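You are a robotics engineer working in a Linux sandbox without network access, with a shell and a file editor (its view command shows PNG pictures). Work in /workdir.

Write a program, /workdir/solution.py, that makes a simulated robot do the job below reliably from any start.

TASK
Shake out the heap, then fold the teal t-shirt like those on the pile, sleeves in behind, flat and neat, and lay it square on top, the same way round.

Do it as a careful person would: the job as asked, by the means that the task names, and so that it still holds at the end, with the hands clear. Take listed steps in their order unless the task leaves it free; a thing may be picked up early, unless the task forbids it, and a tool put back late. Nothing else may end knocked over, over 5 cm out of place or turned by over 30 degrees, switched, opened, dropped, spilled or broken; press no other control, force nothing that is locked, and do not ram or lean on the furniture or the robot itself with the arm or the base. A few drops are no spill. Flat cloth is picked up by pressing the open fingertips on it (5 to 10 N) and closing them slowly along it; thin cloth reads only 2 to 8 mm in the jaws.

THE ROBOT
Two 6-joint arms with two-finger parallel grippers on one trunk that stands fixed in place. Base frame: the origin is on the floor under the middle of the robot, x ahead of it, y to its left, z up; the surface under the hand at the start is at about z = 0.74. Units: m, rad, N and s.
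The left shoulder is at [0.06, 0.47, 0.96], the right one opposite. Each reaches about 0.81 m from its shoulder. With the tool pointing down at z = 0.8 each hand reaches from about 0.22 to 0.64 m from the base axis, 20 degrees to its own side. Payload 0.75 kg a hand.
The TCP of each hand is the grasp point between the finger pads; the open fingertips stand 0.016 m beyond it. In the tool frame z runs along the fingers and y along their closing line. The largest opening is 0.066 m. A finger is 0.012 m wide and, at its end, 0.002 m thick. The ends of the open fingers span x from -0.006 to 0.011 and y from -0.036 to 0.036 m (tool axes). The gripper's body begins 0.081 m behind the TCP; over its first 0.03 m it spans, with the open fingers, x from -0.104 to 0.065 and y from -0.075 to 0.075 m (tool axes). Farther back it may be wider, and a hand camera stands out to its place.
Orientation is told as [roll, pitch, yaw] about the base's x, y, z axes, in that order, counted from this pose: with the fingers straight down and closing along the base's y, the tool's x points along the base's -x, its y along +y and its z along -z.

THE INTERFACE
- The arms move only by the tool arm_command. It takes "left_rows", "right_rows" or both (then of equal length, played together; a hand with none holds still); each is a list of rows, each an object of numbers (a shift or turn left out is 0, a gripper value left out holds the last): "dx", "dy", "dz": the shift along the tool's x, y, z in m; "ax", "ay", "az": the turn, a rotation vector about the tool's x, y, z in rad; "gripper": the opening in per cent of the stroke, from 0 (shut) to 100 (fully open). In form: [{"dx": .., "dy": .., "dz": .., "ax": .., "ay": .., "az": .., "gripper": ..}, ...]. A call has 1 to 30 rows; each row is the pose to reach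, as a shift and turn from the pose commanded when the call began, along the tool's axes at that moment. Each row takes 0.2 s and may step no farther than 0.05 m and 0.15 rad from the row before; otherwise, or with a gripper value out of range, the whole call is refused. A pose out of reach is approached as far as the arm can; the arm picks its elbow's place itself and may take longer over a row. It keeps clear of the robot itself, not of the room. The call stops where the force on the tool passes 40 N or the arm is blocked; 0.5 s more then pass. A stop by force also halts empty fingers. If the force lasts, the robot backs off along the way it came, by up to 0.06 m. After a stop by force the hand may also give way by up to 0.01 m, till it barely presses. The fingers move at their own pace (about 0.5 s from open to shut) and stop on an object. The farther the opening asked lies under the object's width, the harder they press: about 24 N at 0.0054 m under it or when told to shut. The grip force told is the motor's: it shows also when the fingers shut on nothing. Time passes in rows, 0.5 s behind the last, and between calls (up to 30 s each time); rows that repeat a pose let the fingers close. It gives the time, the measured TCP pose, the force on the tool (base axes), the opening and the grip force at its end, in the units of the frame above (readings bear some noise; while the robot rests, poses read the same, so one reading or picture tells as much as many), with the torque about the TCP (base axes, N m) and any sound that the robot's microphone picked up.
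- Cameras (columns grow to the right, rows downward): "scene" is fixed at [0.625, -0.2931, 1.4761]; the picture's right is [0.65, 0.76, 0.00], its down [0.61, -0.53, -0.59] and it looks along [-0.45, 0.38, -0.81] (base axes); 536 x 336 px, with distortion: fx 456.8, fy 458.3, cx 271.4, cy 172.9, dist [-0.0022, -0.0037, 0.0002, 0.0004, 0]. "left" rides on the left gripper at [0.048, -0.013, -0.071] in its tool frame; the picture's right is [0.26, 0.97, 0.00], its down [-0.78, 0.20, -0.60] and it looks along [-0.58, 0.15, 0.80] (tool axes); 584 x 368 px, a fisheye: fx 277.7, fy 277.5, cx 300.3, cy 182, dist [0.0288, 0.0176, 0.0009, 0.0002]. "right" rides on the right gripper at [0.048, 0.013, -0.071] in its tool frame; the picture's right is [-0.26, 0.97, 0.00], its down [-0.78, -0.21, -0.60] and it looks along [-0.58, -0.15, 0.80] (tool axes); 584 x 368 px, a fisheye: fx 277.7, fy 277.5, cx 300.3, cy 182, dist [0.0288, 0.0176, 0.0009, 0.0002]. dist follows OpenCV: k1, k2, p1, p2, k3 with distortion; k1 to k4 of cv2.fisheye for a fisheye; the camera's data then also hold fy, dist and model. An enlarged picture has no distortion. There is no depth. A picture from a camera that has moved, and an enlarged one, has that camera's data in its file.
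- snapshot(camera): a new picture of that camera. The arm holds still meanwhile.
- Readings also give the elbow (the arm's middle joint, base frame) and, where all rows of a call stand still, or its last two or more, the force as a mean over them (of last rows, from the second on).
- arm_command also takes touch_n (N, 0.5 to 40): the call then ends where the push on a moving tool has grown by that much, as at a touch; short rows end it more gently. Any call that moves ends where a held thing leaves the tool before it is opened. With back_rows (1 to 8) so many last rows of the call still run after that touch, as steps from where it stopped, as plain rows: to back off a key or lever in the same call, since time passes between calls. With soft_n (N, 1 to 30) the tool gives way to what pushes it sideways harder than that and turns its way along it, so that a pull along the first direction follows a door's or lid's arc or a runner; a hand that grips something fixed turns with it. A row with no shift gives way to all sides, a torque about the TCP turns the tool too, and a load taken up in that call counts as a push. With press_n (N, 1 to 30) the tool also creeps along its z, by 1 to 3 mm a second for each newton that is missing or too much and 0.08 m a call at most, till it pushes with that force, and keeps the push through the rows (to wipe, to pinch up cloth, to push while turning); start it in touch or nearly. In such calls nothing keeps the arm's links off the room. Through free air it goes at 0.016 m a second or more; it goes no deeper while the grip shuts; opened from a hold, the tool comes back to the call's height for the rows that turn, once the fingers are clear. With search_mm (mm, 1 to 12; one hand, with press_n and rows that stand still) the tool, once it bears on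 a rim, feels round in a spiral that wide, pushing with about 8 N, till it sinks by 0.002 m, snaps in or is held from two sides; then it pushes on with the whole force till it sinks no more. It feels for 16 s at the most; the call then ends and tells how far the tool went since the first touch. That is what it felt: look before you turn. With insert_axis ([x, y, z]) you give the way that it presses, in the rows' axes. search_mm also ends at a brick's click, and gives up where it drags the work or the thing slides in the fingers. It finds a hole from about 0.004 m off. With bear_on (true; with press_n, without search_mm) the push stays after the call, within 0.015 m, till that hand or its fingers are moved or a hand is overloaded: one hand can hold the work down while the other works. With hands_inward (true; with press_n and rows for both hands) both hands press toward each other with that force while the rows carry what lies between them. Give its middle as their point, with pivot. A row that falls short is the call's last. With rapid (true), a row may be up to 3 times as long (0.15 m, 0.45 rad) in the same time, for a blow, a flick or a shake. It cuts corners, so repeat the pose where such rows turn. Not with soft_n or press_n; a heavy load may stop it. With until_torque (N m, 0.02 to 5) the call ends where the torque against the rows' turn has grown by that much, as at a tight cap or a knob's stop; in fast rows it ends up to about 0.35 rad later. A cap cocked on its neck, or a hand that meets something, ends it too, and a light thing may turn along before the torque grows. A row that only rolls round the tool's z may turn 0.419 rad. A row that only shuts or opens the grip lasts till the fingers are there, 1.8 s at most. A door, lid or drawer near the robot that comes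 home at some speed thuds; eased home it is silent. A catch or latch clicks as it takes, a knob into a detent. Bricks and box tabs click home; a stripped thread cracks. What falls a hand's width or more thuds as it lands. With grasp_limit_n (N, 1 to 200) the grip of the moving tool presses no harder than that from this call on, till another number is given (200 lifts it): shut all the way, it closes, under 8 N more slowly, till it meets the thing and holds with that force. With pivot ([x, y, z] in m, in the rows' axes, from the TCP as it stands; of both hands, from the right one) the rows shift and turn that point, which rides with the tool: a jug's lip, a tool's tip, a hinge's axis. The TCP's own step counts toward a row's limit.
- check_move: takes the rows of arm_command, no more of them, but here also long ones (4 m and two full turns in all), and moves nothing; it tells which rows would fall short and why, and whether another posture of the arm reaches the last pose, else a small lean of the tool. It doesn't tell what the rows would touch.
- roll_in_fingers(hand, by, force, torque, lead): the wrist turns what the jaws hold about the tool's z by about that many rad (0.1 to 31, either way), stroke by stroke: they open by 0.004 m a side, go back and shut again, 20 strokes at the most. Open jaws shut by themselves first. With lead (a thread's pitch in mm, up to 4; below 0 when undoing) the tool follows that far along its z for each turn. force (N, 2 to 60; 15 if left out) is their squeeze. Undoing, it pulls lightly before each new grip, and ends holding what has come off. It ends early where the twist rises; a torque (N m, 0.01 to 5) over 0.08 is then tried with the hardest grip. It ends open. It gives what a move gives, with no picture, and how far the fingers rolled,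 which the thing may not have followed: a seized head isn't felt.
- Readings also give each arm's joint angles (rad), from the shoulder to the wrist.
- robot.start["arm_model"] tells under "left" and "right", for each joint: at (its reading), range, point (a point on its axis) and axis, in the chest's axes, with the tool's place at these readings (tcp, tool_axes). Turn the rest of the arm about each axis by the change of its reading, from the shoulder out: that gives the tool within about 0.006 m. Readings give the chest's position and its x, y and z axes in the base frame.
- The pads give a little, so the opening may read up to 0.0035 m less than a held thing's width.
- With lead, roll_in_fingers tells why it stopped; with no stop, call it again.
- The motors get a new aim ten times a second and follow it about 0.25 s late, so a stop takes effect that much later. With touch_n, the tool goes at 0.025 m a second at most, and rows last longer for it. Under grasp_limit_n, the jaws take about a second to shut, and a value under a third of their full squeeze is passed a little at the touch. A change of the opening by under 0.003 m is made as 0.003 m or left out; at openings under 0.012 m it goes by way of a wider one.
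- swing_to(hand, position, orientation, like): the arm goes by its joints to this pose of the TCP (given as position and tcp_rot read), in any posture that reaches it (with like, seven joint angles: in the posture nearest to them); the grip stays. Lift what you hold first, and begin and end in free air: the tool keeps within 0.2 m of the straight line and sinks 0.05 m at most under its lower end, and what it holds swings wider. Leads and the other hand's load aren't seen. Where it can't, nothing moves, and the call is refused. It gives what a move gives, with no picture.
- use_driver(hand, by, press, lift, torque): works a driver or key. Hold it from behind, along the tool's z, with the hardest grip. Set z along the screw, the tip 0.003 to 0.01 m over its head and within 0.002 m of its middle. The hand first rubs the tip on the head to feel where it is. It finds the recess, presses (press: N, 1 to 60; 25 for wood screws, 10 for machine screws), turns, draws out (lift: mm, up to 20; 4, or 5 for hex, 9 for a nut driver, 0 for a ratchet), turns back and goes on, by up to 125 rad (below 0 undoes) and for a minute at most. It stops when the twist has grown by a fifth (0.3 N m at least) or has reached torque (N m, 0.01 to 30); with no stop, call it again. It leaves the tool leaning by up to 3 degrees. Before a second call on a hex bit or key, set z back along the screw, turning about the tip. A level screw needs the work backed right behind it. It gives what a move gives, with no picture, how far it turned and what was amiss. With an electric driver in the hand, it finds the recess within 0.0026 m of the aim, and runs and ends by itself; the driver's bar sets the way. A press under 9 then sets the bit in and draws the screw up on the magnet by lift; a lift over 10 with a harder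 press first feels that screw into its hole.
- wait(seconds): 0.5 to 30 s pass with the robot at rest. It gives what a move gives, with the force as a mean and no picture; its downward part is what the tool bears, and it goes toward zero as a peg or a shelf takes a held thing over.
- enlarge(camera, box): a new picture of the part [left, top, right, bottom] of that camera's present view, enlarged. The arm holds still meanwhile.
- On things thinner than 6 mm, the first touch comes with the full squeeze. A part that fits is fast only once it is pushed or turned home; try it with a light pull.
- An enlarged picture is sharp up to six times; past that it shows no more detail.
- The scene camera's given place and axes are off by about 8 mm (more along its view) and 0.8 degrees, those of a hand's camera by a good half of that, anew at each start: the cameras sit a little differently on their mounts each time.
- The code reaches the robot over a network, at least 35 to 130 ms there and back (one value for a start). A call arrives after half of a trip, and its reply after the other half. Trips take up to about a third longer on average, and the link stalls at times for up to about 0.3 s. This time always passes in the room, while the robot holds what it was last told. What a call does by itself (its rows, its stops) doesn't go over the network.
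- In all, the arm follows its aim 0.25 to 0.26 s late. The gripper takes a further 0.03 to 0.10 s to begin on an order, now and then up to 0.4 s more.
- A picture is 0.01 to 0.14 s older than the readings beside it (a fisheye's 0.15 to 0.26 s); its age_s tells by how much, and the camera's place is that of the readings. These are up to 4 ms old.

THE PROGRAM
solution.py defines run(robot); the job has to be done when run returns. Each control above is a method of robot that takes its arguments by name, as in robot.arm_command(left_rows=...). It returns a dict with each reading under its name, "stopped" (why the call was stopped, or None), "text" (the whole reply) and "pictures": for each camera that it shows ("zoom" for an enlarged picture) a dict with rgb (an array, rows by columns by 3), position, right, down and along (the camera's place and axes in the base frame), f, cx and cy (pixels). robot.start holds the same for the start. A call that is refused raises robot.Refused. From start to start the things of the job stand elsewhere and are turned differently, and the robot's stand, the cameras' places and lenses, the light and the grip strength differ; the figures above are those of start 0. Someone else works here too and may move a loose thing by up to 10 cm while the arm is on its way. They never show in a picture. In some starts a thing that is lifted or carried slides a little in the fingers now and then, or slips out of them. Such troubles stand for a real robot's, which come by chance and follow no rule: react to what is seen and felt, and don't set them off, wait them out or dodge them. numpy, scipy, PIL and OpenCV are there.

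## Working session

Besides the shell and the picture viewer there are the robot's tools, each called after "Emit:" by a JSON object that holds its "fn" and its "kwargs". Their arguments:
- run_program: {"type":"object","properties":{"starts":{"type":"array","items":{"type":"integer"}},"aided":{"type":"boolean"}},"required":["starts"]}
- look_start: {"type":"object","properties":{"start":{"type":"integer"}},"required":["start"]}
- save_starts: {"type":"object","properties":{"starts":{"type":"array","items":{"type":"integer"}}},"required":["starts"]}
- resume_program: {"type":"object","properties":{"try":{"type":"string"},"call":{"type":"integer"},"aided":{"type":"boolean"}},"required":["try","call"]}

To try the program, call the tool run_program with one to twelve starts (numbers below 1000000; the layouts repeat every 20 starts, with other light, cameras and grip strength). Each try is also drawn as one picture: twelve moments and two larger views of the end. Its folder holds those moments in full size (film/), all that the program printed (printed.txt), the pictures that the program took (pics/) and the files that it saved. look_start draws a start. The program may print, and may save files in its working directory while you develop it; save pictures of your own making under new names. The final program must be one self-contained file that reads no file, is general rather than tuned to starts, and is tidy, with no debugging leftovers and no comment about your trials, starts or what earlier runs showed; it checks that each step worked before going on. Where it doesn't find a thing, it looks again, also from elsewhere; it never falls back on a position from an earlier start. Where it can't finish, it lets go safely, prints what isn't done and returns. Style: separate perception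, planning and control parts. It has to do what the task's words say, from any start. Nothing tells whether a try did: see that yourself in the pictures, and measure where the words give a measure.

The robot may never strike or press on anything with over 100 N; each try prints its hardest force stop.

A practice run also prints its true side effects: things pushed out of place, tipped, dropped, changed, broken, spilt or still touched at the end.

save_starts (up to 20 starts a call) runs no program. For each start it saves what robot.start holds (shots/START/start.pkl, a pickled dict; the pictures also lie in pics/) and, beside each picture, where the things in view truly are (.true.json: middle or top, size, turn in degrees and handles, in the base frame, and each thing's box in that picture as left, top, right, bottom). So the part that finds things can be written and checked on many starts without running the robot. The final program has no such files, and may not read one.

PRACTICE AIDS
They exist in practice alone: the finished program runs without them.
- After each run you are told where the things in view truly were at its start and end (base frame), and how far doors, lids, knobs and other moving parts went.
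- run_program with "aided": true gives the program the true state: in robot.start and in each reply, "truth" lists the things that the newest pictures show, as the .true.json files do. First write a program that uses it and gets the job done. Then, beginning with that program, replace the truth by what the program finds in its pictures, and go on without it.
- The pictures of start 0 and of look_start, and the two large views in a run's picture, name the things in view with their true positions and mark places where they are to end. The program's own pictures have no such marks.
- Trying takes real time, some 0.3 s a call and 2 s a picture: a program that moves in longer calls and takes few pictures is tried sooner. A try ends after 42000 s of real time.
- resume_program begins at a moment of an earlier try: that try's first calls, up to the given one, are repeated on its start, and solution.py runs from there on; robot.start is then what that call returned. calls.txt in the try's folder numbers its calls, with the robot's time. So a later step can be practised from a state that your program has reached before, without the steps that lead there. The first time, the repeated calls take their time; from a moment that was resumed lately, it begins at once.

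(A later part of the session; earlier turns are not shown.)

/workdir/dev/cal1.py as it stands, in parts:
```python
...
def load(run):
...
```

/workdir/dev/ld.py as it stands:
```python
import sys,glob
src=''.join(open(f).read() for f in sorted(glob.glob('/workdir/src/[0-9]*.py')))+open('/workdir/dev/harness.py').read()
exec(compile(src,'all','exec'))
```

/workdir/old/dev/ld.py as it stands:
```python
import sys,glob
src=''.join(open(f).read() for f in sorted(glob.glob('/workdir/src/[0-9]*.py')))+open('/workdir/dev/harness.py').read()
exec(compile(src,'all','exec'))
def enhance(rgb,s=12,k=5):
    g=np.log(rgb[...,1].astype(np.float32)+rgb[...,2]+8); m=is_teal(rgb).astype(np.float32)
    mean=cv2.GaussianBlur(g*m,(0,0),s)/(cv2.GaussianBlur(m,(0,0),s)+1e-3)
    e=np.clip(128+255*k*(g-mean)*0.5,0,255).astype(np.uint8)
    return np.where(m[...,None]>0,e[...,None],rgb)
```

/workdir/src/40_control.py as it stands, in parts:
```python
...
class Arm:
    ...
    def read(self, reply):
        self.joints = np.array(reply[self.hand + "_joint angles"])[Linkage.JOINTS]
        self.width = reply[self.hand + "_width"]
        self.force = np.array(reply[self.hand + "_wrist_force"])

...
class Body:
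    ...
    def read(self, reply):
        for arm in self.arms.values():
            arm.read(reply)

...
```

Emit:
{"fn": "run_program", "kwargs": {"starts": [12,13,14,15,16,17,18,19,20,21,22,23], "aided": true}}

```text
start 12: the program ran to its end; ended at 350 s after 250 calls; force stops 0; side effects: none; picture: runs/036_start12/film.png
truly, at the start (base frame, m): teal t-shirt middle [0.455, -0.054, 0.771], its own corners (two of the hem, then the upper outer ends) [[0.464, -0.014, 0.741], [0.483, -0.064, 0.742], [0.467, -0.174, 0.741], [0.399, -0.017, 0.741]], the middle of its top edge [0.455, -0.078, 0.783], 20% lying open; folded teal t-shirt middle [0.446, 0.287, 0.771], turned -94.0 degrees; folded teal t-shirt middle [0.456, 0.286, 0.75], turned -97.0 degrees
truly, at the end (base frame, m): teal t-shirt middle [0.436, 0.291, 0.798], its own corners (two of the hem, then the upper outer ends) [[0.484, 0.316, 0.8], [0.444, 0.271, 0.79], [0.471, 0.267, 0.795], [0.451, 0.343, 0.794]], the middle of its top edge [0.552, 0.272, 0.784], 32% lying open

start 13: the program ran to its end; ended at 492 s after 307 calls; force stops 0; side effects: none; picture: runs/036_start13/film.png
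truly, at the start (base frame, m): teal t-shirt middle [0.455, -0.054, 0.771], its own corners (two of the hem, then the upper outer ends) [[0.464, -0.014, 0.741], [0.483, -0.064, 0.742], [0.467, -0.174, 0.741], [0.399, -0.017, 0.741]], the middle of its top edge [0.455, -0.078, 0.783], 20% lying open; folded teal t-shirt middle [0.429, 0.278, 0.771], turned -105.0 degrees; folded teal t-shirt middle [0.438, 0.278, 0.75], turned -108.0 degrees
truly, at the end (base frame, m): teal t-shirt middle [0.43, 0.261, 0.798], its own corners (two of the hem, then the upper outer ends) [[0.485, 0.307, 0.792], [0.495, 0.212, 0.787], [0.456, 0.198, 0.791], [0.446, 0.298, 0.791]], the middle of its top edge [0.533, 0.25, 0.784], 28% lying open

start 14: the program ran to its end; ended at 380 s after 245 calls; force stops 0; side effects: none; picture: runs/036_start14/film.png
truly, at the start (base frame, m): teal t-shirt middle [0.455, -0.054, 0.771], its own corners (two of the hem, then the upper outer ends) [[0.464, -0.014, 0.741], [0.483, -0.064, 0.742], [0.467, -0.174, 0.741], [0.399, -0.017, 0.741]], the middle of its top edge [0.455, -0.078, 0.783], 20% lying open; folded teal t-shirt middle [0.411, 0.252, 0.771], turned -82.0 degrees; folded teal t-shirt middle [0.422, 0.262, 0.75], turned -85.0 degrees
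truly, at the end (base frame, m): teal t-shirt middle [0.482, -0.113, 0.747], its own corners (two of the hem, then the upper outer ends) [[0.549, 0.15, 0.744], [0.388, -0.088, 0.754], [0.589, -0.254, 0.776], [0.285, -0.032, 0.747]], the middle of its top edge [0.399, -0.266, 0.742], 62% lying open

start 15: the program ran to its end; ended at 325 s after 231 calls; force stops 0; side effects: none; picture: runs/036_start15/film.png
truly, at the start (base frame, m): teal t-shirt middle [0.455, -0.054, 0.771], its own corners (two of the hem, then the upper outer ends) [[0.464, -0.014, 0.741], [0.483, -0.064, 0.742], [0.467, -0.174, 0.741], [0.399, -0.017, 0.741]], the middle of its top edge [0.455, -0.078, 0.783], 20% lying open; folded teal t-shirt middle [0.473, 0.252, 0.771], turned -106.0 degrees; folded teal t-shirt middle [0.483, 0.253, 0.75], turned -108.0 degrees
truly, at the end (base frame, m): teal t-shirt middle [0.458, 0.235, 0.8], its own corners (two of the hem, then the upper outer ends) [[0.481, 0.163, 0.745], [0.463, 0.163, 0.825], [0.473, 0.178, 0.816], [0.483, 0.275, 0.794]], the middle of its top edge [0.557, 0.244, 0.783], 28% lying open

start 16: the program ran to its end; ended at 348 s after 248 calls; force stops 0; side effects: none; picture: runs/036_start16/film.png
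truly, at the start (base frame, m): teal t-shirt middle [0.455, -0.054, 0.771], its own corners (two of the hem, then the upper outer ends) [[0.464, -0.014, 0.741], [0.483, -0.064, 0.742], [0.467, -0.174, 0.741], [0.399, -0.017, 0.741]], the middle of its top edge [0.455, -0.078, 0.783], 20% lying open; folded teal t-shirt middle [0.426, 0.275, 0.771], turned -112.0 degrees; folded teal t-shirt middle [0.435, 0.279, 0.75], turned -114.0 degrees
truly, at the end (base frame, m): teal t-shirt middle [0.427, 0.289, 0.8], its own corners (two of the hem, then the upper outer ends) [[0.487, 0.286, 0.792], [0.44, 0.23, 0.792], [0.442, 0.245, 0.796], [0.465, 0.377, 0.773]], the middle of its top edge [0.534, 0.263, 0.786], 30% lying open

start 17: the program ran to its end; ended at 418 s after 311 calls; force stops 0; side effects: none; picture: runs/036_start17/film.png
truly, at the start (base frame, m): teal t-shirt middle [0.463, -0.061, 0.772], its own corners (two of the hem, then the upper outer ends) [[0.376, -0.068, 0.742], [0.449, -0.056, 0.741], [0.509, -0.159, 0.741], [0.405, 0.015, 0.741]], the middle of its top edge [0.551, -0.084, 0.742], 21% lying open; folded teal t-shirt middle [0.477, 0.297, 0.771], turned -99.0 degrees; folded teal t-shirt middle [0.486, 0.294, 0.75], turned -101.0 degrees
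truly, at the end (base frame, m): teal t-shirt middle [0.436, -0.015, 0.744], its own corners (two of the hem, then the upper outer ends) [[0.661, 0.126, 0.742], [0.663, -0.161, 0.746], [0.343, -0.214, 0.741], [0.346, 0.173, 0.741]], the middle of its top edge [0.248, -0.014, 0.742], 92% lying open

start 18: the program ran to its end; ended at 382 s after 248 calls; force stops 0; side effects: none; picture: runs/036_start18/film.png
truly, at the start (base frame, m): teal t-shirt middle [0.455, -0.054, 0.771], its own corners (two of the hem, then the upper outer ends) [[0.464, -0.014, 0.741], [0.483, -0.064, 0.742], [0.467, -0.174, 0.741], [0.399, -0.017, 0.741]], the middle of its top edge [0.455, -0.078, 0.783], 20% lying open; folded teal t-shirt middle [0.454, 0.284, 0.771], turned -65.0 degrees; folded teal t-shirt middle [0.461, 0.29, 0.75], turned -68.0 degrees
truly, at the end (base frame, m): teal t-shirt middle [0.429, -0.244, 0.755], its own corners (two of the hem, then the upper outer ends) [[0.406, -0.043, 0.742], [0.418, -0.232, 0.742], [0.415, -0.502, 0.741], [0.361, -0.051, 0.751]], the middle of its top edge [0.402, -0.275, 0.742], 40% lying open

start 19: the program ran to its end; ended at 367 s after 256 calls; force stops 0; side effects: none; picture: runs/036_start19/film.png
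truly, at the start (base frame, m): teal t-shirt middle [0.455, -0.054, 0.771], its own corners (two of the hem, then the upper outer ends) [[0.464, -0.014, 0.741], [0.483, -0.064, 0.742], [0.467, -0.174, 0.741], [0.399, -0.017, 0.741]], the middle of its top edge [0.455, -0.078, 0.783], 20% lying open; folded teal t-shirt middle [0.475, 0.303, 0.771], turned -90.0 degrees; folded teal t-shirt middle [0.486, 0.306, 0.75], turned -92.0 degrees
truly, at the end (base frame, m): teal t-shirt middle [0.457, 0.271, 0.793], its own corners (two of the hem, then the upper outer ends) [[0.477, 0.186, 0.751], [0.451, 0.186, 0.778], [0.45, 0.19, 0.774], [0.451, 0.386, 0.791]], the middle of its top edge [0.55, 0.276, 0.783], 29% lying open

start 20: the program ran to its end; ended at 332 s after 228 calls; force stops 0; side effects: none; picture: runs/036_start20/film.png
truly, at the start (base frame, m): teal t-shirt middle [0.455, -0.054, 0.771], its own corners (two of the hem, then the upper outer ends) [[0.464, -0.014, 0.741], [0.483, -0.064, 0.742], [0.467, -0.174, 0.741], [0.399, -0.017, 0.741]], the middle of its top edge [0.455, -0.078, 0.783], 20% lying open; folded teal t-shirt middle [0.411, 0.292, 0.771], turned -75.0 degrees; folded teal t-shirt middle [0.421, 0.305, 0.75], turned -78.0 degrees
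truly, at the end (base frame, m): teal t-shirt middle [0.384, 0.287, 0.799], its own corners (two of the hem, then the upper outer ends) [[0.44, 0.327, 0.797], [0.436, 0.232, 0.79], [0.435, 0.208, 0.795], [0.37, 0.333, 0.799]], the middle of its top edge [0.483, 0.319, 0.783], 29% lying open

start 21: the program ran to its end; ended at 370 s after 233 calls; force stops 0; side effects: none; picture: runs/036_start21/film.png
truly, at the start (base frame, m): teal t-shirt middle [0.463, -0.061, 0.772], its own corners (two of the hem, then the upper outer ends) [[0.376, -0.068, 0.742], [0.449, -0.056, 0.741], [0.509, -0.159, 0.741], [0.405, 0.015, 0.741]], the middle of its top edge [0.551, -0.084, 0.742], 21% lying open; folded teal t-shirt middle [0.454, 0.253, 0.771], turned -82.0 degrees; folded teal t-shirt middle [0.465, 0.264, 0.75], turned -84.0 degrees
truly, at the end (base frame, m): teal t-shirt middle [0.419, -0.261, 0.754], its own corners (two of the hem, then the upper outer ends) [[0.397, -0.054, 0.742], [0.38, -0.188, 0.771], [0.409, -0.494, 0.745], [0.447, -0.06, 0.741]], the middle of its top edge [0.426, -0.291, 0.741], 36% lying open

start 22: the program ran to its end; ended at 363 s after 250 calls; force stops 0; side effects: none; picture: runs/036_start22/film.png
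truly, at the start (base frame, m): teal t-shirt middle [0.455, -0.054, 0.771], its own corners (two of the hem, then the upper outer ends) [[0.464, -0.014, 0.741], [0.483, -0.064, 0.742], [0.467, -0.174, 0.741], [0.399, -0.017, 0.741]], the middle of its top edge [0.455, -0.078, 0.783], 20% lying open; folded teal t-shirt middle [0.479, 0.263, 0.771], turned -107.0 degrees; folded teal t-shirt middle [0.489, 0.264, 0.75], turned -109.0 degrees
truly, at the end (base frame, m): teal t-shirt middle [0.481, 0.263, 0.798], its own corners (two of the hem, then the upper outer ends) [[0.536, 0.308, 0.792], [0.514, 0.208, 0.791], [0.478, 0.185, 0.796], [0.537, 0.305, 0.802]], the middle of its top edge [0.599, 0.24, 0.779], 32% lying open

start 23: the program ran to its end; ended at 316 s after 226 calls; force stops 0; side effects: none; picture: runs/036_start23/film.png
truly, at the start (base frame, m): teal t-shirt middle [0.463, -0.061, 0.772], its own corners (two of the hem, then the upper outer ends) [[0.376, -0.068, 0.742], [0.449, -0.056, 0.741], [0.509, -0.159, 0.741], [0.405, 0.015, 0.741]], the middle of its top edge [0.551, -0.084, 0.742], 21% lying open; folded teal t-shirt middle [0.475, 0.243, 0.771], turned -65.0 degrees; folded teal t-shirt middle [0.482, 0.249, 0.75], turned -68.0 degrees
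truly, at the end (base frame, m): teal t-shirt middle [0.465, 0.188, 0.792], its own corners (two of the hem, then the upper outer ends) [[0.493, 0.097, 0.755], [0.513, 0.13, 0.801], [0.533, 0.1, 0.786], [0.427, 0.299, 0.787]], the middle of its top edge [0.519, 0.211, 0.783], 29% lying open
```

```bash
cd /workdir && for s in 12 13 14 15 16 17 18 19 20 21 22 23; do echo "== $s"; grep -E '^  # ' runs/036_start$s/log.txt | grep -vE 'pinched|span|END' | awk '{k=$2; if(k=="LOOK") printf "L%s ",$3; else if(k=="LAY") printf "lay:%s ",$3; else if(k=="SHIRT") printf ""; else if(k=="STROKE") printf "S "; else if (k=="HANG") printf "hang "; else if (k=="CAL") printf "cal%.2f ",$3; else if (k=="CLAMP"||k=="HALVE") printf "%s ",k; else printf "\n   %s\n",$0}'; echo; done
```

```text
== 12
cal0.92 L44 hang L59 hang L74 lay:ends L91 lay:shoulders L108 lay:shoulders L126 lay:hem L144 S L156 S L168 S L182 S S L201 S L213 S L225 
     # STRIP {'shoulders': [0.104, -0.097], 'middle': [0.109, -0.095], 'hem': [0.079, -0.091]} [0.201, 0.204, 0.17] 0.422
HALVE L240 
     # PACKET [0.552, -0.034, 17.985, 0.245, 0.219] fill 0.944 out 0.009 print 0.01 overhang 0.368
CLAMP 
     # clamped 0.028 [0.0073, 0.0046]
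L250 
     # PACKET [0.451, 0.291, -10.696, 0.216, 0.23] fill 0.903 out 0.016 print 0.003 overhang 0.048

== 13
cal0.92 L44 hang L58 hang L72 lay:ends L89 lay:shoulders 
     # TROUBLE <run_path>.Trouble: the cloth is not in the fingers
L105 hang L119 hang L133 lay:ends L150 lay:shoulders L167 lay:shoulders L183 lay:hem L199 S L211 S L223 S L237 S S L256 S L268 S L280 
     # STRIP {'shoulders': [0.108, -0.098], 'middle': [0.101, -0.096], 'hem': [0.089, -0.089]} [0.206, 0.197, 0.178] 0.415
HALVE L294 
     # PACKET [0.557, -0.036, 15.932, 0.238, 0.207] fill 0.959 out 0.007 print 0.009 overhang 0.33
CLAMP 
     # clamped 0.028 [0.008, 0.0048]
L307 
     # PACKET [0.43, 0.265, -12.608, 0.217, 0.216] fill 0.908 out 0.015 print 0.003 overhang 0.037

== 14
cal0.92 L44 hang L59 hang L73 hang L93 hang L113 hang L127 lay:ends L144 hang L166 hang L182 lay:ends L200 hang L214 hang L228 lay:ends L245 
     # OUT OF TIME

== 15
cal0.91 L44 hang L58 hang L73 lay:ends L90 lay:shoulders L107 lay:hem L123 S L135 S L151 S L165 S S L183 S L194 S L206 
     # STRIP {'shoulders': [0.1, -0.096], 'middle': [0.099, -0.096], 'hem': [0.087, -0.109]} [0.196, 0.195, 0.196] 0.416
HALVE L221 
     # PACKET [0.512, -0.019, 15.717, 0.221, 0.21] fill 0.947 out 0.009 print 0.005 overhang 0.312
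CLAMP 
     # clamped 0.028 [0.0046, 0.0082]
L231 
     # PACKET [0.472, 0.253, -17.045, 0.199, 0.237] fill 0.852 out 0.017 print 0.012 overhang 0.035

== 16
cal0.93 L44 hang L59 hang L74 lay:ends L91 lay:shoulders L108 lay:shoulders L126 lay:hem L144 S L156 S L167 S L181 S S L200 S L212 S L224 
     # STRIP {'shoulders': [0.109, -0.093], 'middle': [0.112, -0.094], 'hem': [0.087, -0.087]} [0.202, 0.206, 0.174] 0.424
HALVE L238 
     # PACKET [0.536, -0.022, 13.805, 0.228, 0.213] fill 0.939 out 0.01 print 0.001 overhang 0.31
CLAMP 
     # clamped 0.02 [0.0071, 0.0048]
L248 
     # PACKET [0.43, 0.295, -19.994, 0.213, 0.226] fill 0.877 out 0.012 print 0.005 overhang 0.047

== 17
cal0.90 L44 hang L59 hang L73 lay:ends L90 lay:shoulders L107 lay:shoulders L125 lay:hem L143 S L155 S L167 S L181 lay:hem L199 S L211 S L223 S L236 lay:hem L254 S L266 S L278 S L292 lay:shoulders L311 
     # OUT OF TIME

== 18
cal0.90 L44 hang L59 hang L74 lay:ends L91 hang L106 hang L121 lay:ends L139 hang L153 hang L167 lay:ends L184 hang L199 hang L215 lay:ends L233 hang L248 
     # OUT OF TIME

== 19
cal0.89 L44 hang L58 hang L72 lay:ends L92 lay:shoulders L110 lay:shoulders L131 lay:hem L149 S L161 S L173 S L187 S S L206 S L218 S L230 
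     # STRIP {'shoulders': [0.101, -0.107], 'middle': [0.104, -0.088], 'hem': [0.078, -0.088]} [0.208, 0.192, 0.166] 0.422
HALVE L244 
     # PACKET [0.527, -0.012, 6.701, 0.231, 0.217] fill 0.949 out 0.007 print 0.007 overhang 0.35
CLAMP 
     # clamped 0.02 [0.0064, 0.0062]
L256 
     # PACKET [0.462, 0.296, -3.301, 0.201, 0.246] fill 0.87 out 0.024 print 0.013 overhang 0.05

== 20
cal0.93 L44 hang L63 hang L78 lay:ends L95 lay:shoulders L112 lay:hem L130 S L141 S L153 S 
     # TROUBLE <run_path>.Trouble: the cloth is not in the fingers
L164 S S L181 S L193 S L204 
     # STRIP {'shoulders': [0.102, -0.097], 'middle': [0.115, -0.097], 'hem': [0.085, -0.09]} [0.199, 0.211, 0.174] 0.42
HALVE L218 
     # PACKET [0.562, -0.03, 13.926, 0.234, 0.215] fill 0.94 out 0.012 print 0.004 overhang 0.38
CLAMP 
     # clamped 0.02 [0.0075, 0.007]
L228 
     # PACKET [0.398, 0.3, 12.059, 0.204, 0.226] fill 0.924 out 0.006 print 0.001 overhang 0.043

== 21
cal0.92 L44 hang L59 hang L74 lay:ends L90 hang L107 hang L128 lay:ends L145 hang L165 hang L185 lay:ends L202 lay:shoulders 
     # TROUBLE <run_path>.Trouble: an arm was stopped on its way
L219 hang L233 
     # OUT OF TIME

== 22
cal0.91 L44 hang L58 hang L72 hang L86 lay:ends L103 lay:shoulders L120 lay:hem L137 S L148 S L160 S L174 S S L195 S L206 S L218 
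     # STRIP {'shoulders': [0.107, -0.084], 'middle': [0.106, -0.083], 'hem': [0.101, -0.087]} [0.192, 0.189, 0.188] 0.411
HALVE L240 
     # PACKET [0.561, -0.039, 8.695, 0.235, 0.197] fill 0.983 out 0.017 print 0.001 overhang 0.321
CLAMP 
     # clamped 0.02 [0.007, 0.0043]
L250 
     # PACKET [0.494, 0.261, -18.467, 0.227, 0.219] fill 0.91 out 0.008 print 0.017 overhang 0.027

== 23
cal0.92 L44 hang L59 hang L73 lay:ends L89 lay:shoulders L106 lay:hem L123 S L134 S L146 S L160 S S L178 S L190 S L201 
     # STRIP {'shoulders': [0.108, -0.097], 'middle': [0.107, -0.09], 'hem': [0.083, -0.083]} [0.205, 0.197, 0.167] 0.421
HALVE L216 
     # PACKET [0.522, -0.043, 19.562, 0.234, 0.251] fill 0.921 out 0.005 print 0.026 overhang 0.325
CLAMP 
     # clamped 0.02 [0.0041, 0.0075]
L226 
     # PACKET [0.465, 0.201, 10.668, 0.201, 0.232] fill 0.962 out 0.036 print 0.015 overhang 0.081
```

```bash
cd /workdir && F=""; for s in 12 13 15 16 19 20 22 23; do F="$F $(ls runs/036_start$s/views_*.pkl | tail -3 | tr '\n' ' ')"; done; BOX=0.23 python3 dev/sheet.py 0.7 6 $F
```

```text
24 (1288, 1932, 3)
```

View /workdir/runs/036_start22/film.png

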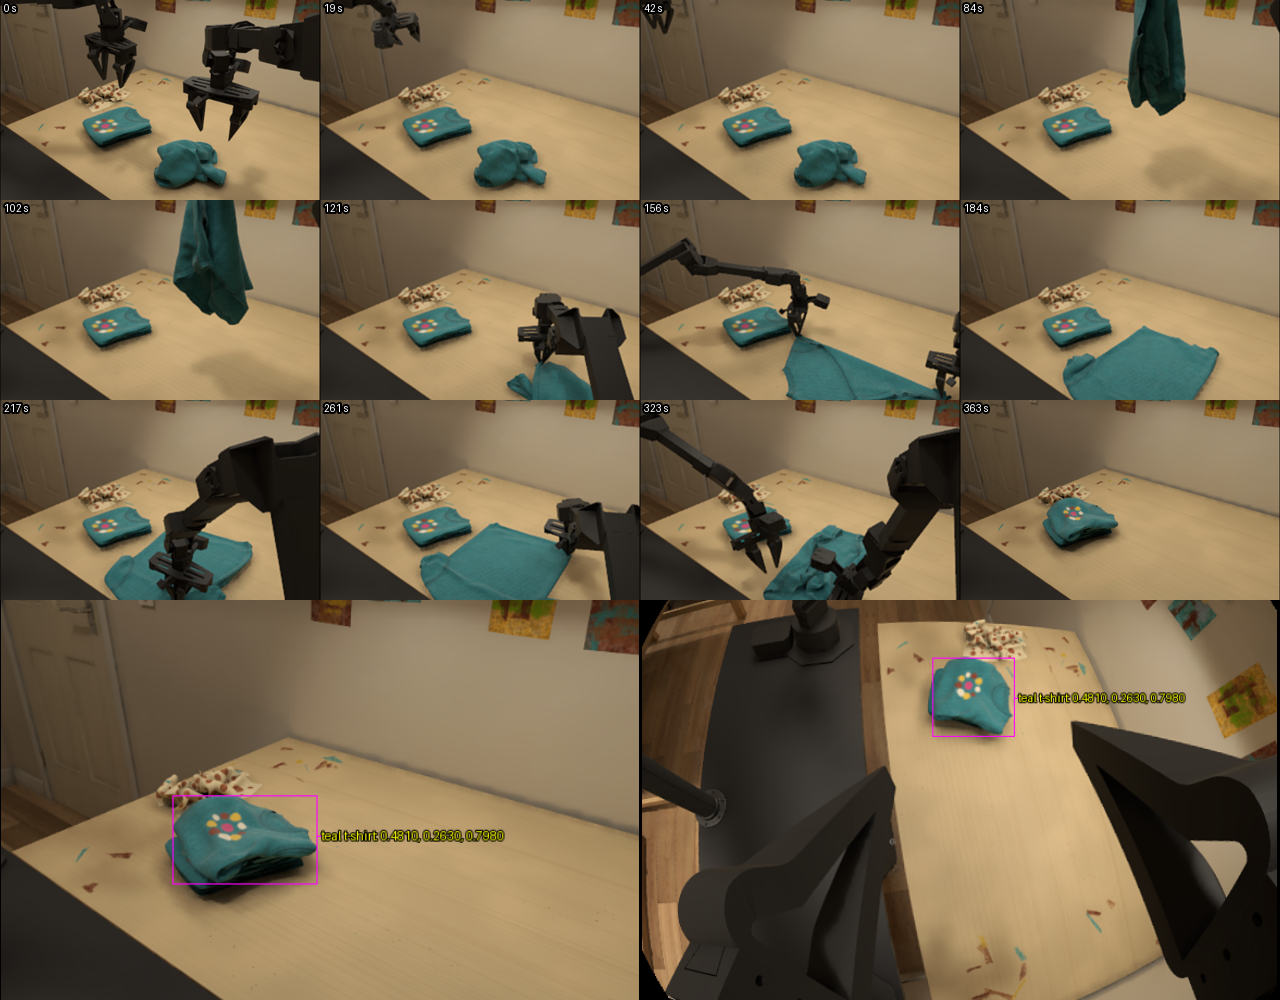

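View /workdir/m.png

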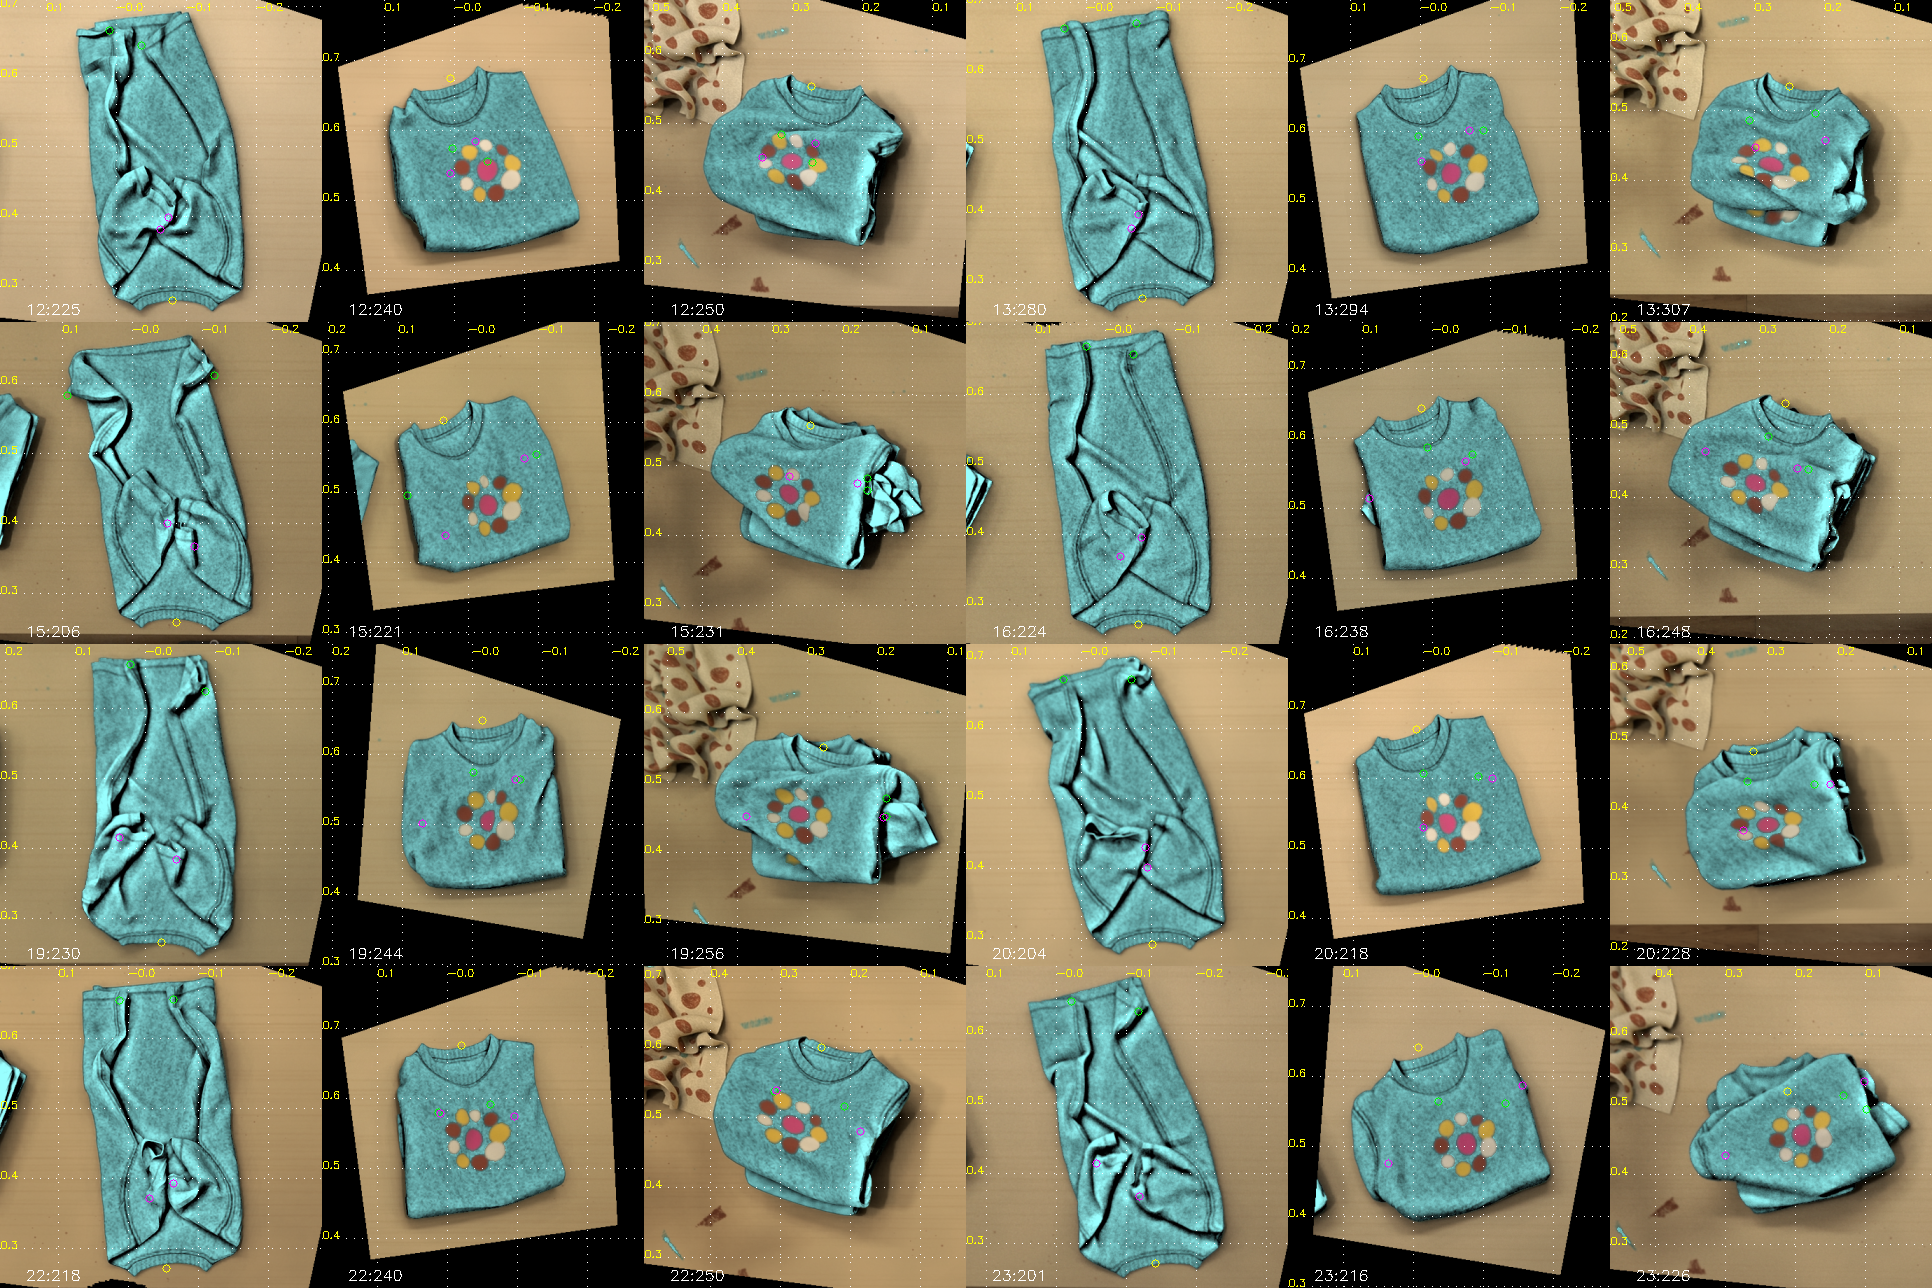

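```bash
cd /workdir && python3 - <<'EOF'
exec(open('dev/ld.py').read())
for s in (12,13,15,16,19,20,22,23):
    fs=sorted(glob.glob(f'runs/036_start{s}/views_*.pkl'))[-3:]
    print('==',s)
    for f in fs:
        L,t,x=pickle.load(open(f,'rb'))
        a=next(a for a in t if a['name']=='teal t-shirt'); print({k:v for k,v in a.items() if k not in('name','box','own_corners')})
    print([ {k:v for k,v in a.items() if k not in('name','box')} for a in t if a['name'].startswith('folded')])
EOF
sed -n '/CLAMP/,$p' runs/036_start22/log.txt | cut -c1-260; ls runs/036_start22/film runs/036_start22/pics | tail -30
```

```text
== 12
{'centre': [0.47, -0.059, 0.749], 'corners': [[0.286, 0.005, 0.753], [0.296, -0.176, 0.754], [0.69, -0.097, 0.75], [0.662, 0.06, 0.754]], 'top_z': 0.782, 'lies_open': 0.54, 'neck': [0.28, -0.081, 0.742]}
{'centre': [0.541, -0.035, 0.752], 'corners': [[0.43, 0.044, 0.76], [0.472, -0.17, 0.771], [0.69, -0.097, 0.744], [0.636, 0.091, 0.757]], 'top_z': 0.782, 'lies_open': 0.37, 'neck': [0.673, 0.005, 0.743]}
{'centre': [0.436, 0.291, 0.798], 'corners': [[0.322, 0.202, 0.804], [0.507, 0.173, 0.763], [0.556, 0.372, 0.775], [0.388, 0.41, 0.796]], 'top_z': 0.826, 'lies_open': 0.32, 'neck': [0.552, 0.272, 0.784]}
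[{'centre': [0.446, 0.287, 0.771], 'size': [0.189, 0.229, 0.021], 'yaw': -94.0, 'tilt': 0, 'foot_top_z': [0.761, 0.782]}, {'centre': [0.456, 0.286, 0.75], 'size': [0.189, 0.229, 0.021], 'yaw': -97.0, 'tilt': 0, 'foot_top_z': [0.738, 0.762]}]
== 13
{'centre': [0.465, -0.054, 0.748], 'corners': [[0.27, -0.002, 0.746], [0.296, -0.176, 0.746], [0.682, -0.111, 0.743], [0.656, 0.071, 0.742]], 'top_z': 0.774, 'lies_open': 0.54, 'neck': [0.277, -0.08, 0.742]}
{'centre': [0.546, -0.039, 0.753], 'corners': [[0.441, 0.052, 0.758], [0.477, -0.162, 0.757], [0.687, -0.106, 0.747], [0.637, 0.089, 0.743]], 'top_z': 0.783, 'lies_open': 0.35, 'neck': [0.675, -0.005, 0.745]}
{'centre': [0.43, 0.261, 0.798], 'corners': [[0.335, 0.179, 0.803], [0.504, 0.161, 0.787], [0.539, 0.354, 0.775], [0.385, 0.386, 0.805]], 'top_z': 0.832, 'lies_open': 0.28, 'neck': [0.533, 0.25, 0.784]}
[{'centre': [0.429, 0.278, 0.771], 'size': [0.189, 0.229, 0.021], 'yaw': -105.0, 'tilt': 0, 'foot_top_z': [0.761, 0.782]}, {'centre': [0.438, 0.278, 0.75], 'size': [0.189, 0.229, 0.021], 'yaw': -108.0, 'tilt': 0, 'foot_top_z': [0.738, 0.762]}]
== 15
{'centre': [0.447, -0.047, 0.749], 'corners': [[0.245, -0.01, 0.742], [0.273, -0.17, 0.751], [0.66, -0.076, 0.752], [0.614, 0.091, 0.742]], 'top_z': 0.779, 'lies_open': 0.52, 'neck': [0.258, -0.063, 0.742]}
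{'centre': [0.496, -0.023, 0.755], 'corners': [[0.397, 0.07, 0.763], [0.432, -0.143, 0.758], [0.638, -0.065, 0.757], [0.573, 0.1, 0.761]], 'top_z': 0.778, 'lies_open': 0.32, 'neck': [0.602, 0.035, 0.744]}
{'centre': [0.458, 0.235, 0.8], 'corners': [[0.346, 0.191, 0.795], [0.445, 0.11, 0.75], [0.583, 0.289, 0.788], [0.467, 0.373, 0.807]], 'top_z': 0.838, 'lies_open': 0.28, 'neck': [0.557, 0.244, 0.783]}
[{'centre': [0.473, 0.251, 0.771], 'size': [0.189, 0.229, 0.021], 'yaw': -106.0, 'tilt': 0, 'foot_top_z': [0.761, 0.782]}, {'centre': [0.489, 0.279, 0.75], 'size': [0.189, 0.229, 0.021], 'yaw': -103.0, 'tilt': 0, 'foot_top_z': [0.738, 0.762]}]
== 16
{'centre': [0.464, -0.035, 0.747], 'corners': [[0.278, 0.04, 0.747], [0.282, -0.144, 0.749], [0.691, -0.081, 0.745], [0.672, 0.074, 0.744]], 'top_z': 0.772, 'lies_open': 0.56, 'neck': [0.271, -0.047, 0.742]}
{'centre': [0.527, -0.028, 0.753], 'corners': [[0.418, 0.061, 0.75], [0.458, -0.151, 0.774], [0.665, -0.08, 0.754], [0.61, 0.103, 0.747]], 'top_z': 0.778, 'lies_open': 0.34, 'neck': [0.642, 0.015, 0.749]}
{'centre': [0.427, 0.289, 0.8], 'corners': [[0.309, 0.221, 0.799], [0.478, 0.157, 0.791], [0.548, 0.351, 0.776], [0.408, 0.418, 0.797]], 'top_z': 0.831, 'lies_open': 0.3, 'neck': [0.534, 0.263, 0.786]}
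[{'centre': [0.427, 0.286, 0.771], 'size': [0.189, 0.229, 0.021], 'yaw': -112.0, 'tilt': 0, 'foot_top_z': [0.761, 0.782]}, {'centre': [0.436, 0.284, 0.75], 'size': [0.189, 0.229, 0.021], 'yaw': -114.0, 'tilt': 0, 'foot_top_z': [0.738, 0.762]}]
== 19
{'centre': [0.456, -0.019, 0.749], 'corners': [[0.292, 0.074, 0.746], [0.262, -0.104, 0.748], [0.679, -0.078, 0.743], [0.662, 0.076, 0.752]], 'top_z': 0.785, 'lies_open': 0.53, 'neck': [0.264, -0.024, 0.742]}
{'centre': [0.519, -0.018, 0.752], 'corners': [[0.415, 0.067, 0.758], [0.43, -0.132, 0.752], [0.646, -0.106, 0.751], [0.622, 0.092, 0.747]], 'top_z': 0.778, 'lies_open': 0.36, 'neck': [0.648, -0.015, 0.742]}
{'centre': [0.457, 0.271, 0.793], 'corners': [[0.357, 0.206, 0.801], [0.428, 0.139, 0.751], [0.566, 0.386, 0.785], [0.451, 0.418, 0.8]], 'top_z': 0.827, 'lies_open': 0.29, 'neck': [0.55, 0.276, 0.783]}
[{'centre': [0.476, 0.314, 0.771], 'size': [0.189, 0.229, 0.021], 'yaw': -92.0, 'tilt': 0, 'foot_top_z': [0.761, 0.782]}, {'centre': [0.485, 0.308, 0.75], 'size': [0.189, 0.229, 0.021], 'yaw': -93.0, 'tilt': 0, 'foot_top_z': [0.738, 0.762]}]
== 20
{'centre': [0.482, -0.071, 0.749], 'corners': [[0.285, -0.033, 0.745], [0.318, -0.206, 0.755], [0.695, -0.083, 0.75], [0.656, 0.068, 0.755]], 'top_z': 0.779, 'lies_open': 0.55, 'neck': [0.291, -0.103, 0.742]}
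{'centre': [0.548, -0.039, 0.753], 'corners': [[0.437, 0.059, 0.756], [0.479, -0.17, 0.755], [0.687, -0.096, 0.753], [0.63, 0.09, 0.747]], 'top_z': 0.776, 'lies_open': 0.34, 'neck': [0.669, 0.01, 0.742]}
{'centre': [0.384, 0.287, 0.799], 'corners': [[0.287, 0.382, 0.788], [0.319, 0.16, 0.804], [0.499, 0.21, 0.782], [0.457, 0.41, 0.776]], 'top_z': 0.827, 'lies_open': 0.29, 'neck': [0.483, 0.319, 0.783]}
[{'centre': [0.411, 0.292, 0.771], 'size': [0.189, 0.229, 0.021], 'yaw': -75.0, 'tilt': 0, 'foot_top_z': [0.761, 0.782]}, {'centre': [0.421, 0.305, 0.75], 'size': [0.189, 0.229, 0.021], 'yaw': -78.0, 'tilt': 0, 'foot_top_z': [0.738, 0.762]}]
== 22
{'centre': [0.46, -0.046, 0.749], 'corners': [[0.272, 0.031, 0.75], [0.288, -0.151, 0.75], [0.677, -0.117, 0.746], [0.657, 0.069, 0.748]], 'top_z': 0.785, 'lies_open': 0.53, 'neck': [0.271, -0.055, 0.742]}
{'centre': [0.545, -0.041, 0.754], 'corners': [[0.427, 0.055, 0.756], [0.475, -0.167, 0.754], [0.672, -0.123, 0.76], [0.656, 0.059, 0.755]], 'top_z': 0.779, 'lies_open': 0.34, 'neck': [0.675, -0.02, 0.746]}
{'centre': [0.481, 0.263, 0.798], 'corners': [[0.362, 0.181, 0.793], [0.539, 0.121, 0.786], [0.605, 0.327, 0.768], [0.442, 0.386, 0.782]], 'top_z': 0.833, 'lies_open': 0.32, 'neck': [0.599, 0.24, 0.779]}
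[{'centre': [0.479, 0.263, 0.771], 'size': [0.189, 0.229, 0.021], 'yaw': -107.0, 'tilt': 0, 'foot_top_z': [0.761, 0.782]}, {'centre': [0.489, 0.264, 0.75], 'size': [0.189, 0.229, 0.021], 'yaw': -109.0, 'tilt': 0, 'foot_top_z': [0.738, 0.762]}]
== 23
{'centre': [0.458, -0.096, 0.749], 'corners': [[0.276, -0.043, 0.749], [0.295, -0.229, 0.75], [0.682, -0.112, 0.742], [0.64, 0.045, 0.752]], 'top_z': 0.776, 'lies_open': 0.53, 'neck': [0.27, -0.143, 0.742]}
{'centre': [0.515, -0.057, 0.753], 'corners': [[0.394, 0.009, 0.765], [0.454, -0.187, 0.756], [0.667, -0.115, 0.754], [0.558, 0.094, 0.756]], 'top_z': 0.781, 'lies_open': 0.39, 'neck': [0.64, -0.009, 0.742]}
{'centre': [0.465, 0.188, 0.792], 'corners': [[0.391, 0.339, 0.796], [0.428, 0.074, 0.772], [0.584, 0.149, 0.774], [0.462, 0.361, 0.77]], 'top_z': 0.824, 'lies_open': 0.29, 'neck': [0.519, 0.211, 0.783]}
[{'centre': [0.473, 0.239, 0.771], 'size': [0.189, 0.229, 0.021], 'yaw': -80.0, 'tilt': 0, 'foot_top_z': [0.761, 0.782]}, {'centre': [0.479, 0.262, 0.75], 'size': [0.189, 0.229, 0.021], 'yaw': -70.0, 'tilt': 0, 'foot_top_z': [0.738, 0.762]}]
  # CLAMP packet [0.561, -0.039, 8.695, 0.235, 0.197] share 1.0 [1.5, 0.66, 1.0] [[0.001, 0.098], [-0.03, -0.106]]
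241 arm_command t=349.2 real=2 rapid=True | l n=7 [0.5481, 0.0709, 0.8595] F=[0.2, -0.3, 0.4] w=0.0597 | r n=7 [0.5494, -0.1701, 0.8541] F=[0.8, -0.7, 1.2] w=0.0601 
242 arm_command t=351.0 real=9  | l n=6 [0.5563, 0.0289, 0.7882] F=[-5.0, 2.5, 0.9] w=0.0597 | r n=6 [0.5494, -0.1259, 0.7818] F=[-2.8, -2.1, 1.7] w=0.0601 
243 arm_command t=353.3 real=43  | l n=5 [0.5536, 0.0464, 0.7744] F=[3.7, -3.5, -0.2] w=0.007 | r n=5 [0.5515, -0.1426, 0.7664] F=[-0.5, 0.9, 4.0] w=0.0043 
  # clamped 0.02 [0.007, 0.0043]
244 arm_command t=357.9 real=79  | l n=20 [0.524, 0.346, 0.83] F=[-4.6, -1.8, 2.4] w=0.007 | r n=20 [0.4445, 0.1634, 0.8113] F=[-1.3, -1.6, 1.4] w=0.0039 
245 arm_command t=360.1 real=22  | l n=8 [0.5434, 0.4288, 0.8965] F=[0.3, -0.9, -1.7] w=0.0398 | r n=8 [0.4127, 0.089, 0.8747] F=[1.4, 2.6, -1.3] w=0.0402 
246 arm_command t=362.7 real=2 rapid=True | l n=10 [0.2685, 0.2064, 1.4149] F=[-0.6, 0.8, -3.2] w=0.0659 | r n=10 [0.2472, -0.2091, 1.3859] F=[0.7, 0.4, -0.6] w=0.0659 
247 snapshot t=362.7 real=1 camera=left 
248 snapshot t=362.7 real=1 camera=right 
249 enlarge t=362.7 real=1 camera=left box=[178, 222, 347, 368] 2.83 times; it has an f, cx and cy of its own
250 enlarge t=362.7 real=1 camera=right box=[230, 42, 374, 143] 3.66 times; it has an f, cx and cy of its own
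  # LOOK 250 area 0.0453 pile [0.485, 0.264, -17.023, 0.21, 0.172, 0.032] truth [0.32, 0.833, [0.599, 0.24, 0.779]] [([0.479, 0.263], -107.0), ([0.489, 0.264], -109.0)] rss 219
  # PACKET [0.494, 0.261, -18.467, 0.227, 0.219] fill 0.91 out 0.008 print 0.017 overhang 0.027
  # END 362.7 [{'name': 'teal t-shirt', 'centre': [0.481, 0.263, 0.798], 'corners': [[0.362, 0.181, 0.793], [0.539, 0.121, 0.786], [0.605, 0.327, 0.768], [0.442, 0.386, 0.782]], 'top_z': 0.833, 'own_corners': [[0.536, 0.308, 0.792], [0.514, 0.208, 0.791], [0.4
235_right.json
235_right.png
236_zoom.json
236_zoom.png
237_zoom.json
237_zoom.png
247_left.json
247_left.png
248_right.json
248_right.png
249_zoom.json
249_zoom.png
250_zoom.json
250_zoom.png
271_left.json
271_left.png
272_right.json
272_right.png
273_zoom.json
273_zoom.png
274_zoom.json
274_zoom.png
282_left.json
282_left.png
283_right.json
283_right.png
284_zoom.json
284_zoom.png
285_zoom.json
285_zoom.png
```

```bash
cd /workdir && ls runs/036_start22/film; python3 - <<'EOF'
import cv2,glob,numpy as np
I=[]
for s in (12,13,16,20,22,19):
    z=sorted(glob.glob(f'/workdir/runs/036_start{s}/pics/*_zoom.png'))[-2:]
    for f in z:
        im=cv2.imread(f); k=min(480/im.shape[1],380/im.shape[0]); im=cv2.resize(im,None,fx=k,fy=k,interpolation=cv2.INTER_AREA)
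        im=(255*(im/255.)**0.7).astype(np.uint8)
        t=np.zeros((380,480,3),np.uint8); t[:im.shape[0],:im.shape[1]]=im; cv2.putText(t,str(s),(5,20),0,0.7,(0,0,255),2); I.append(t)
cv2.imwrite('/workdir/m.png',np.vstack([np.hstack(I[i:i+4]) for i in (0,4,8)]))
EOF
```

```text
00_0s.png
01_19s.png
02_42s.png
03_84s.png
04_102s.png
05_121s.png
06_156s.png
07_184s.png
08_217s.png
09_261s.png
10_323s.png
11_363s.png
```

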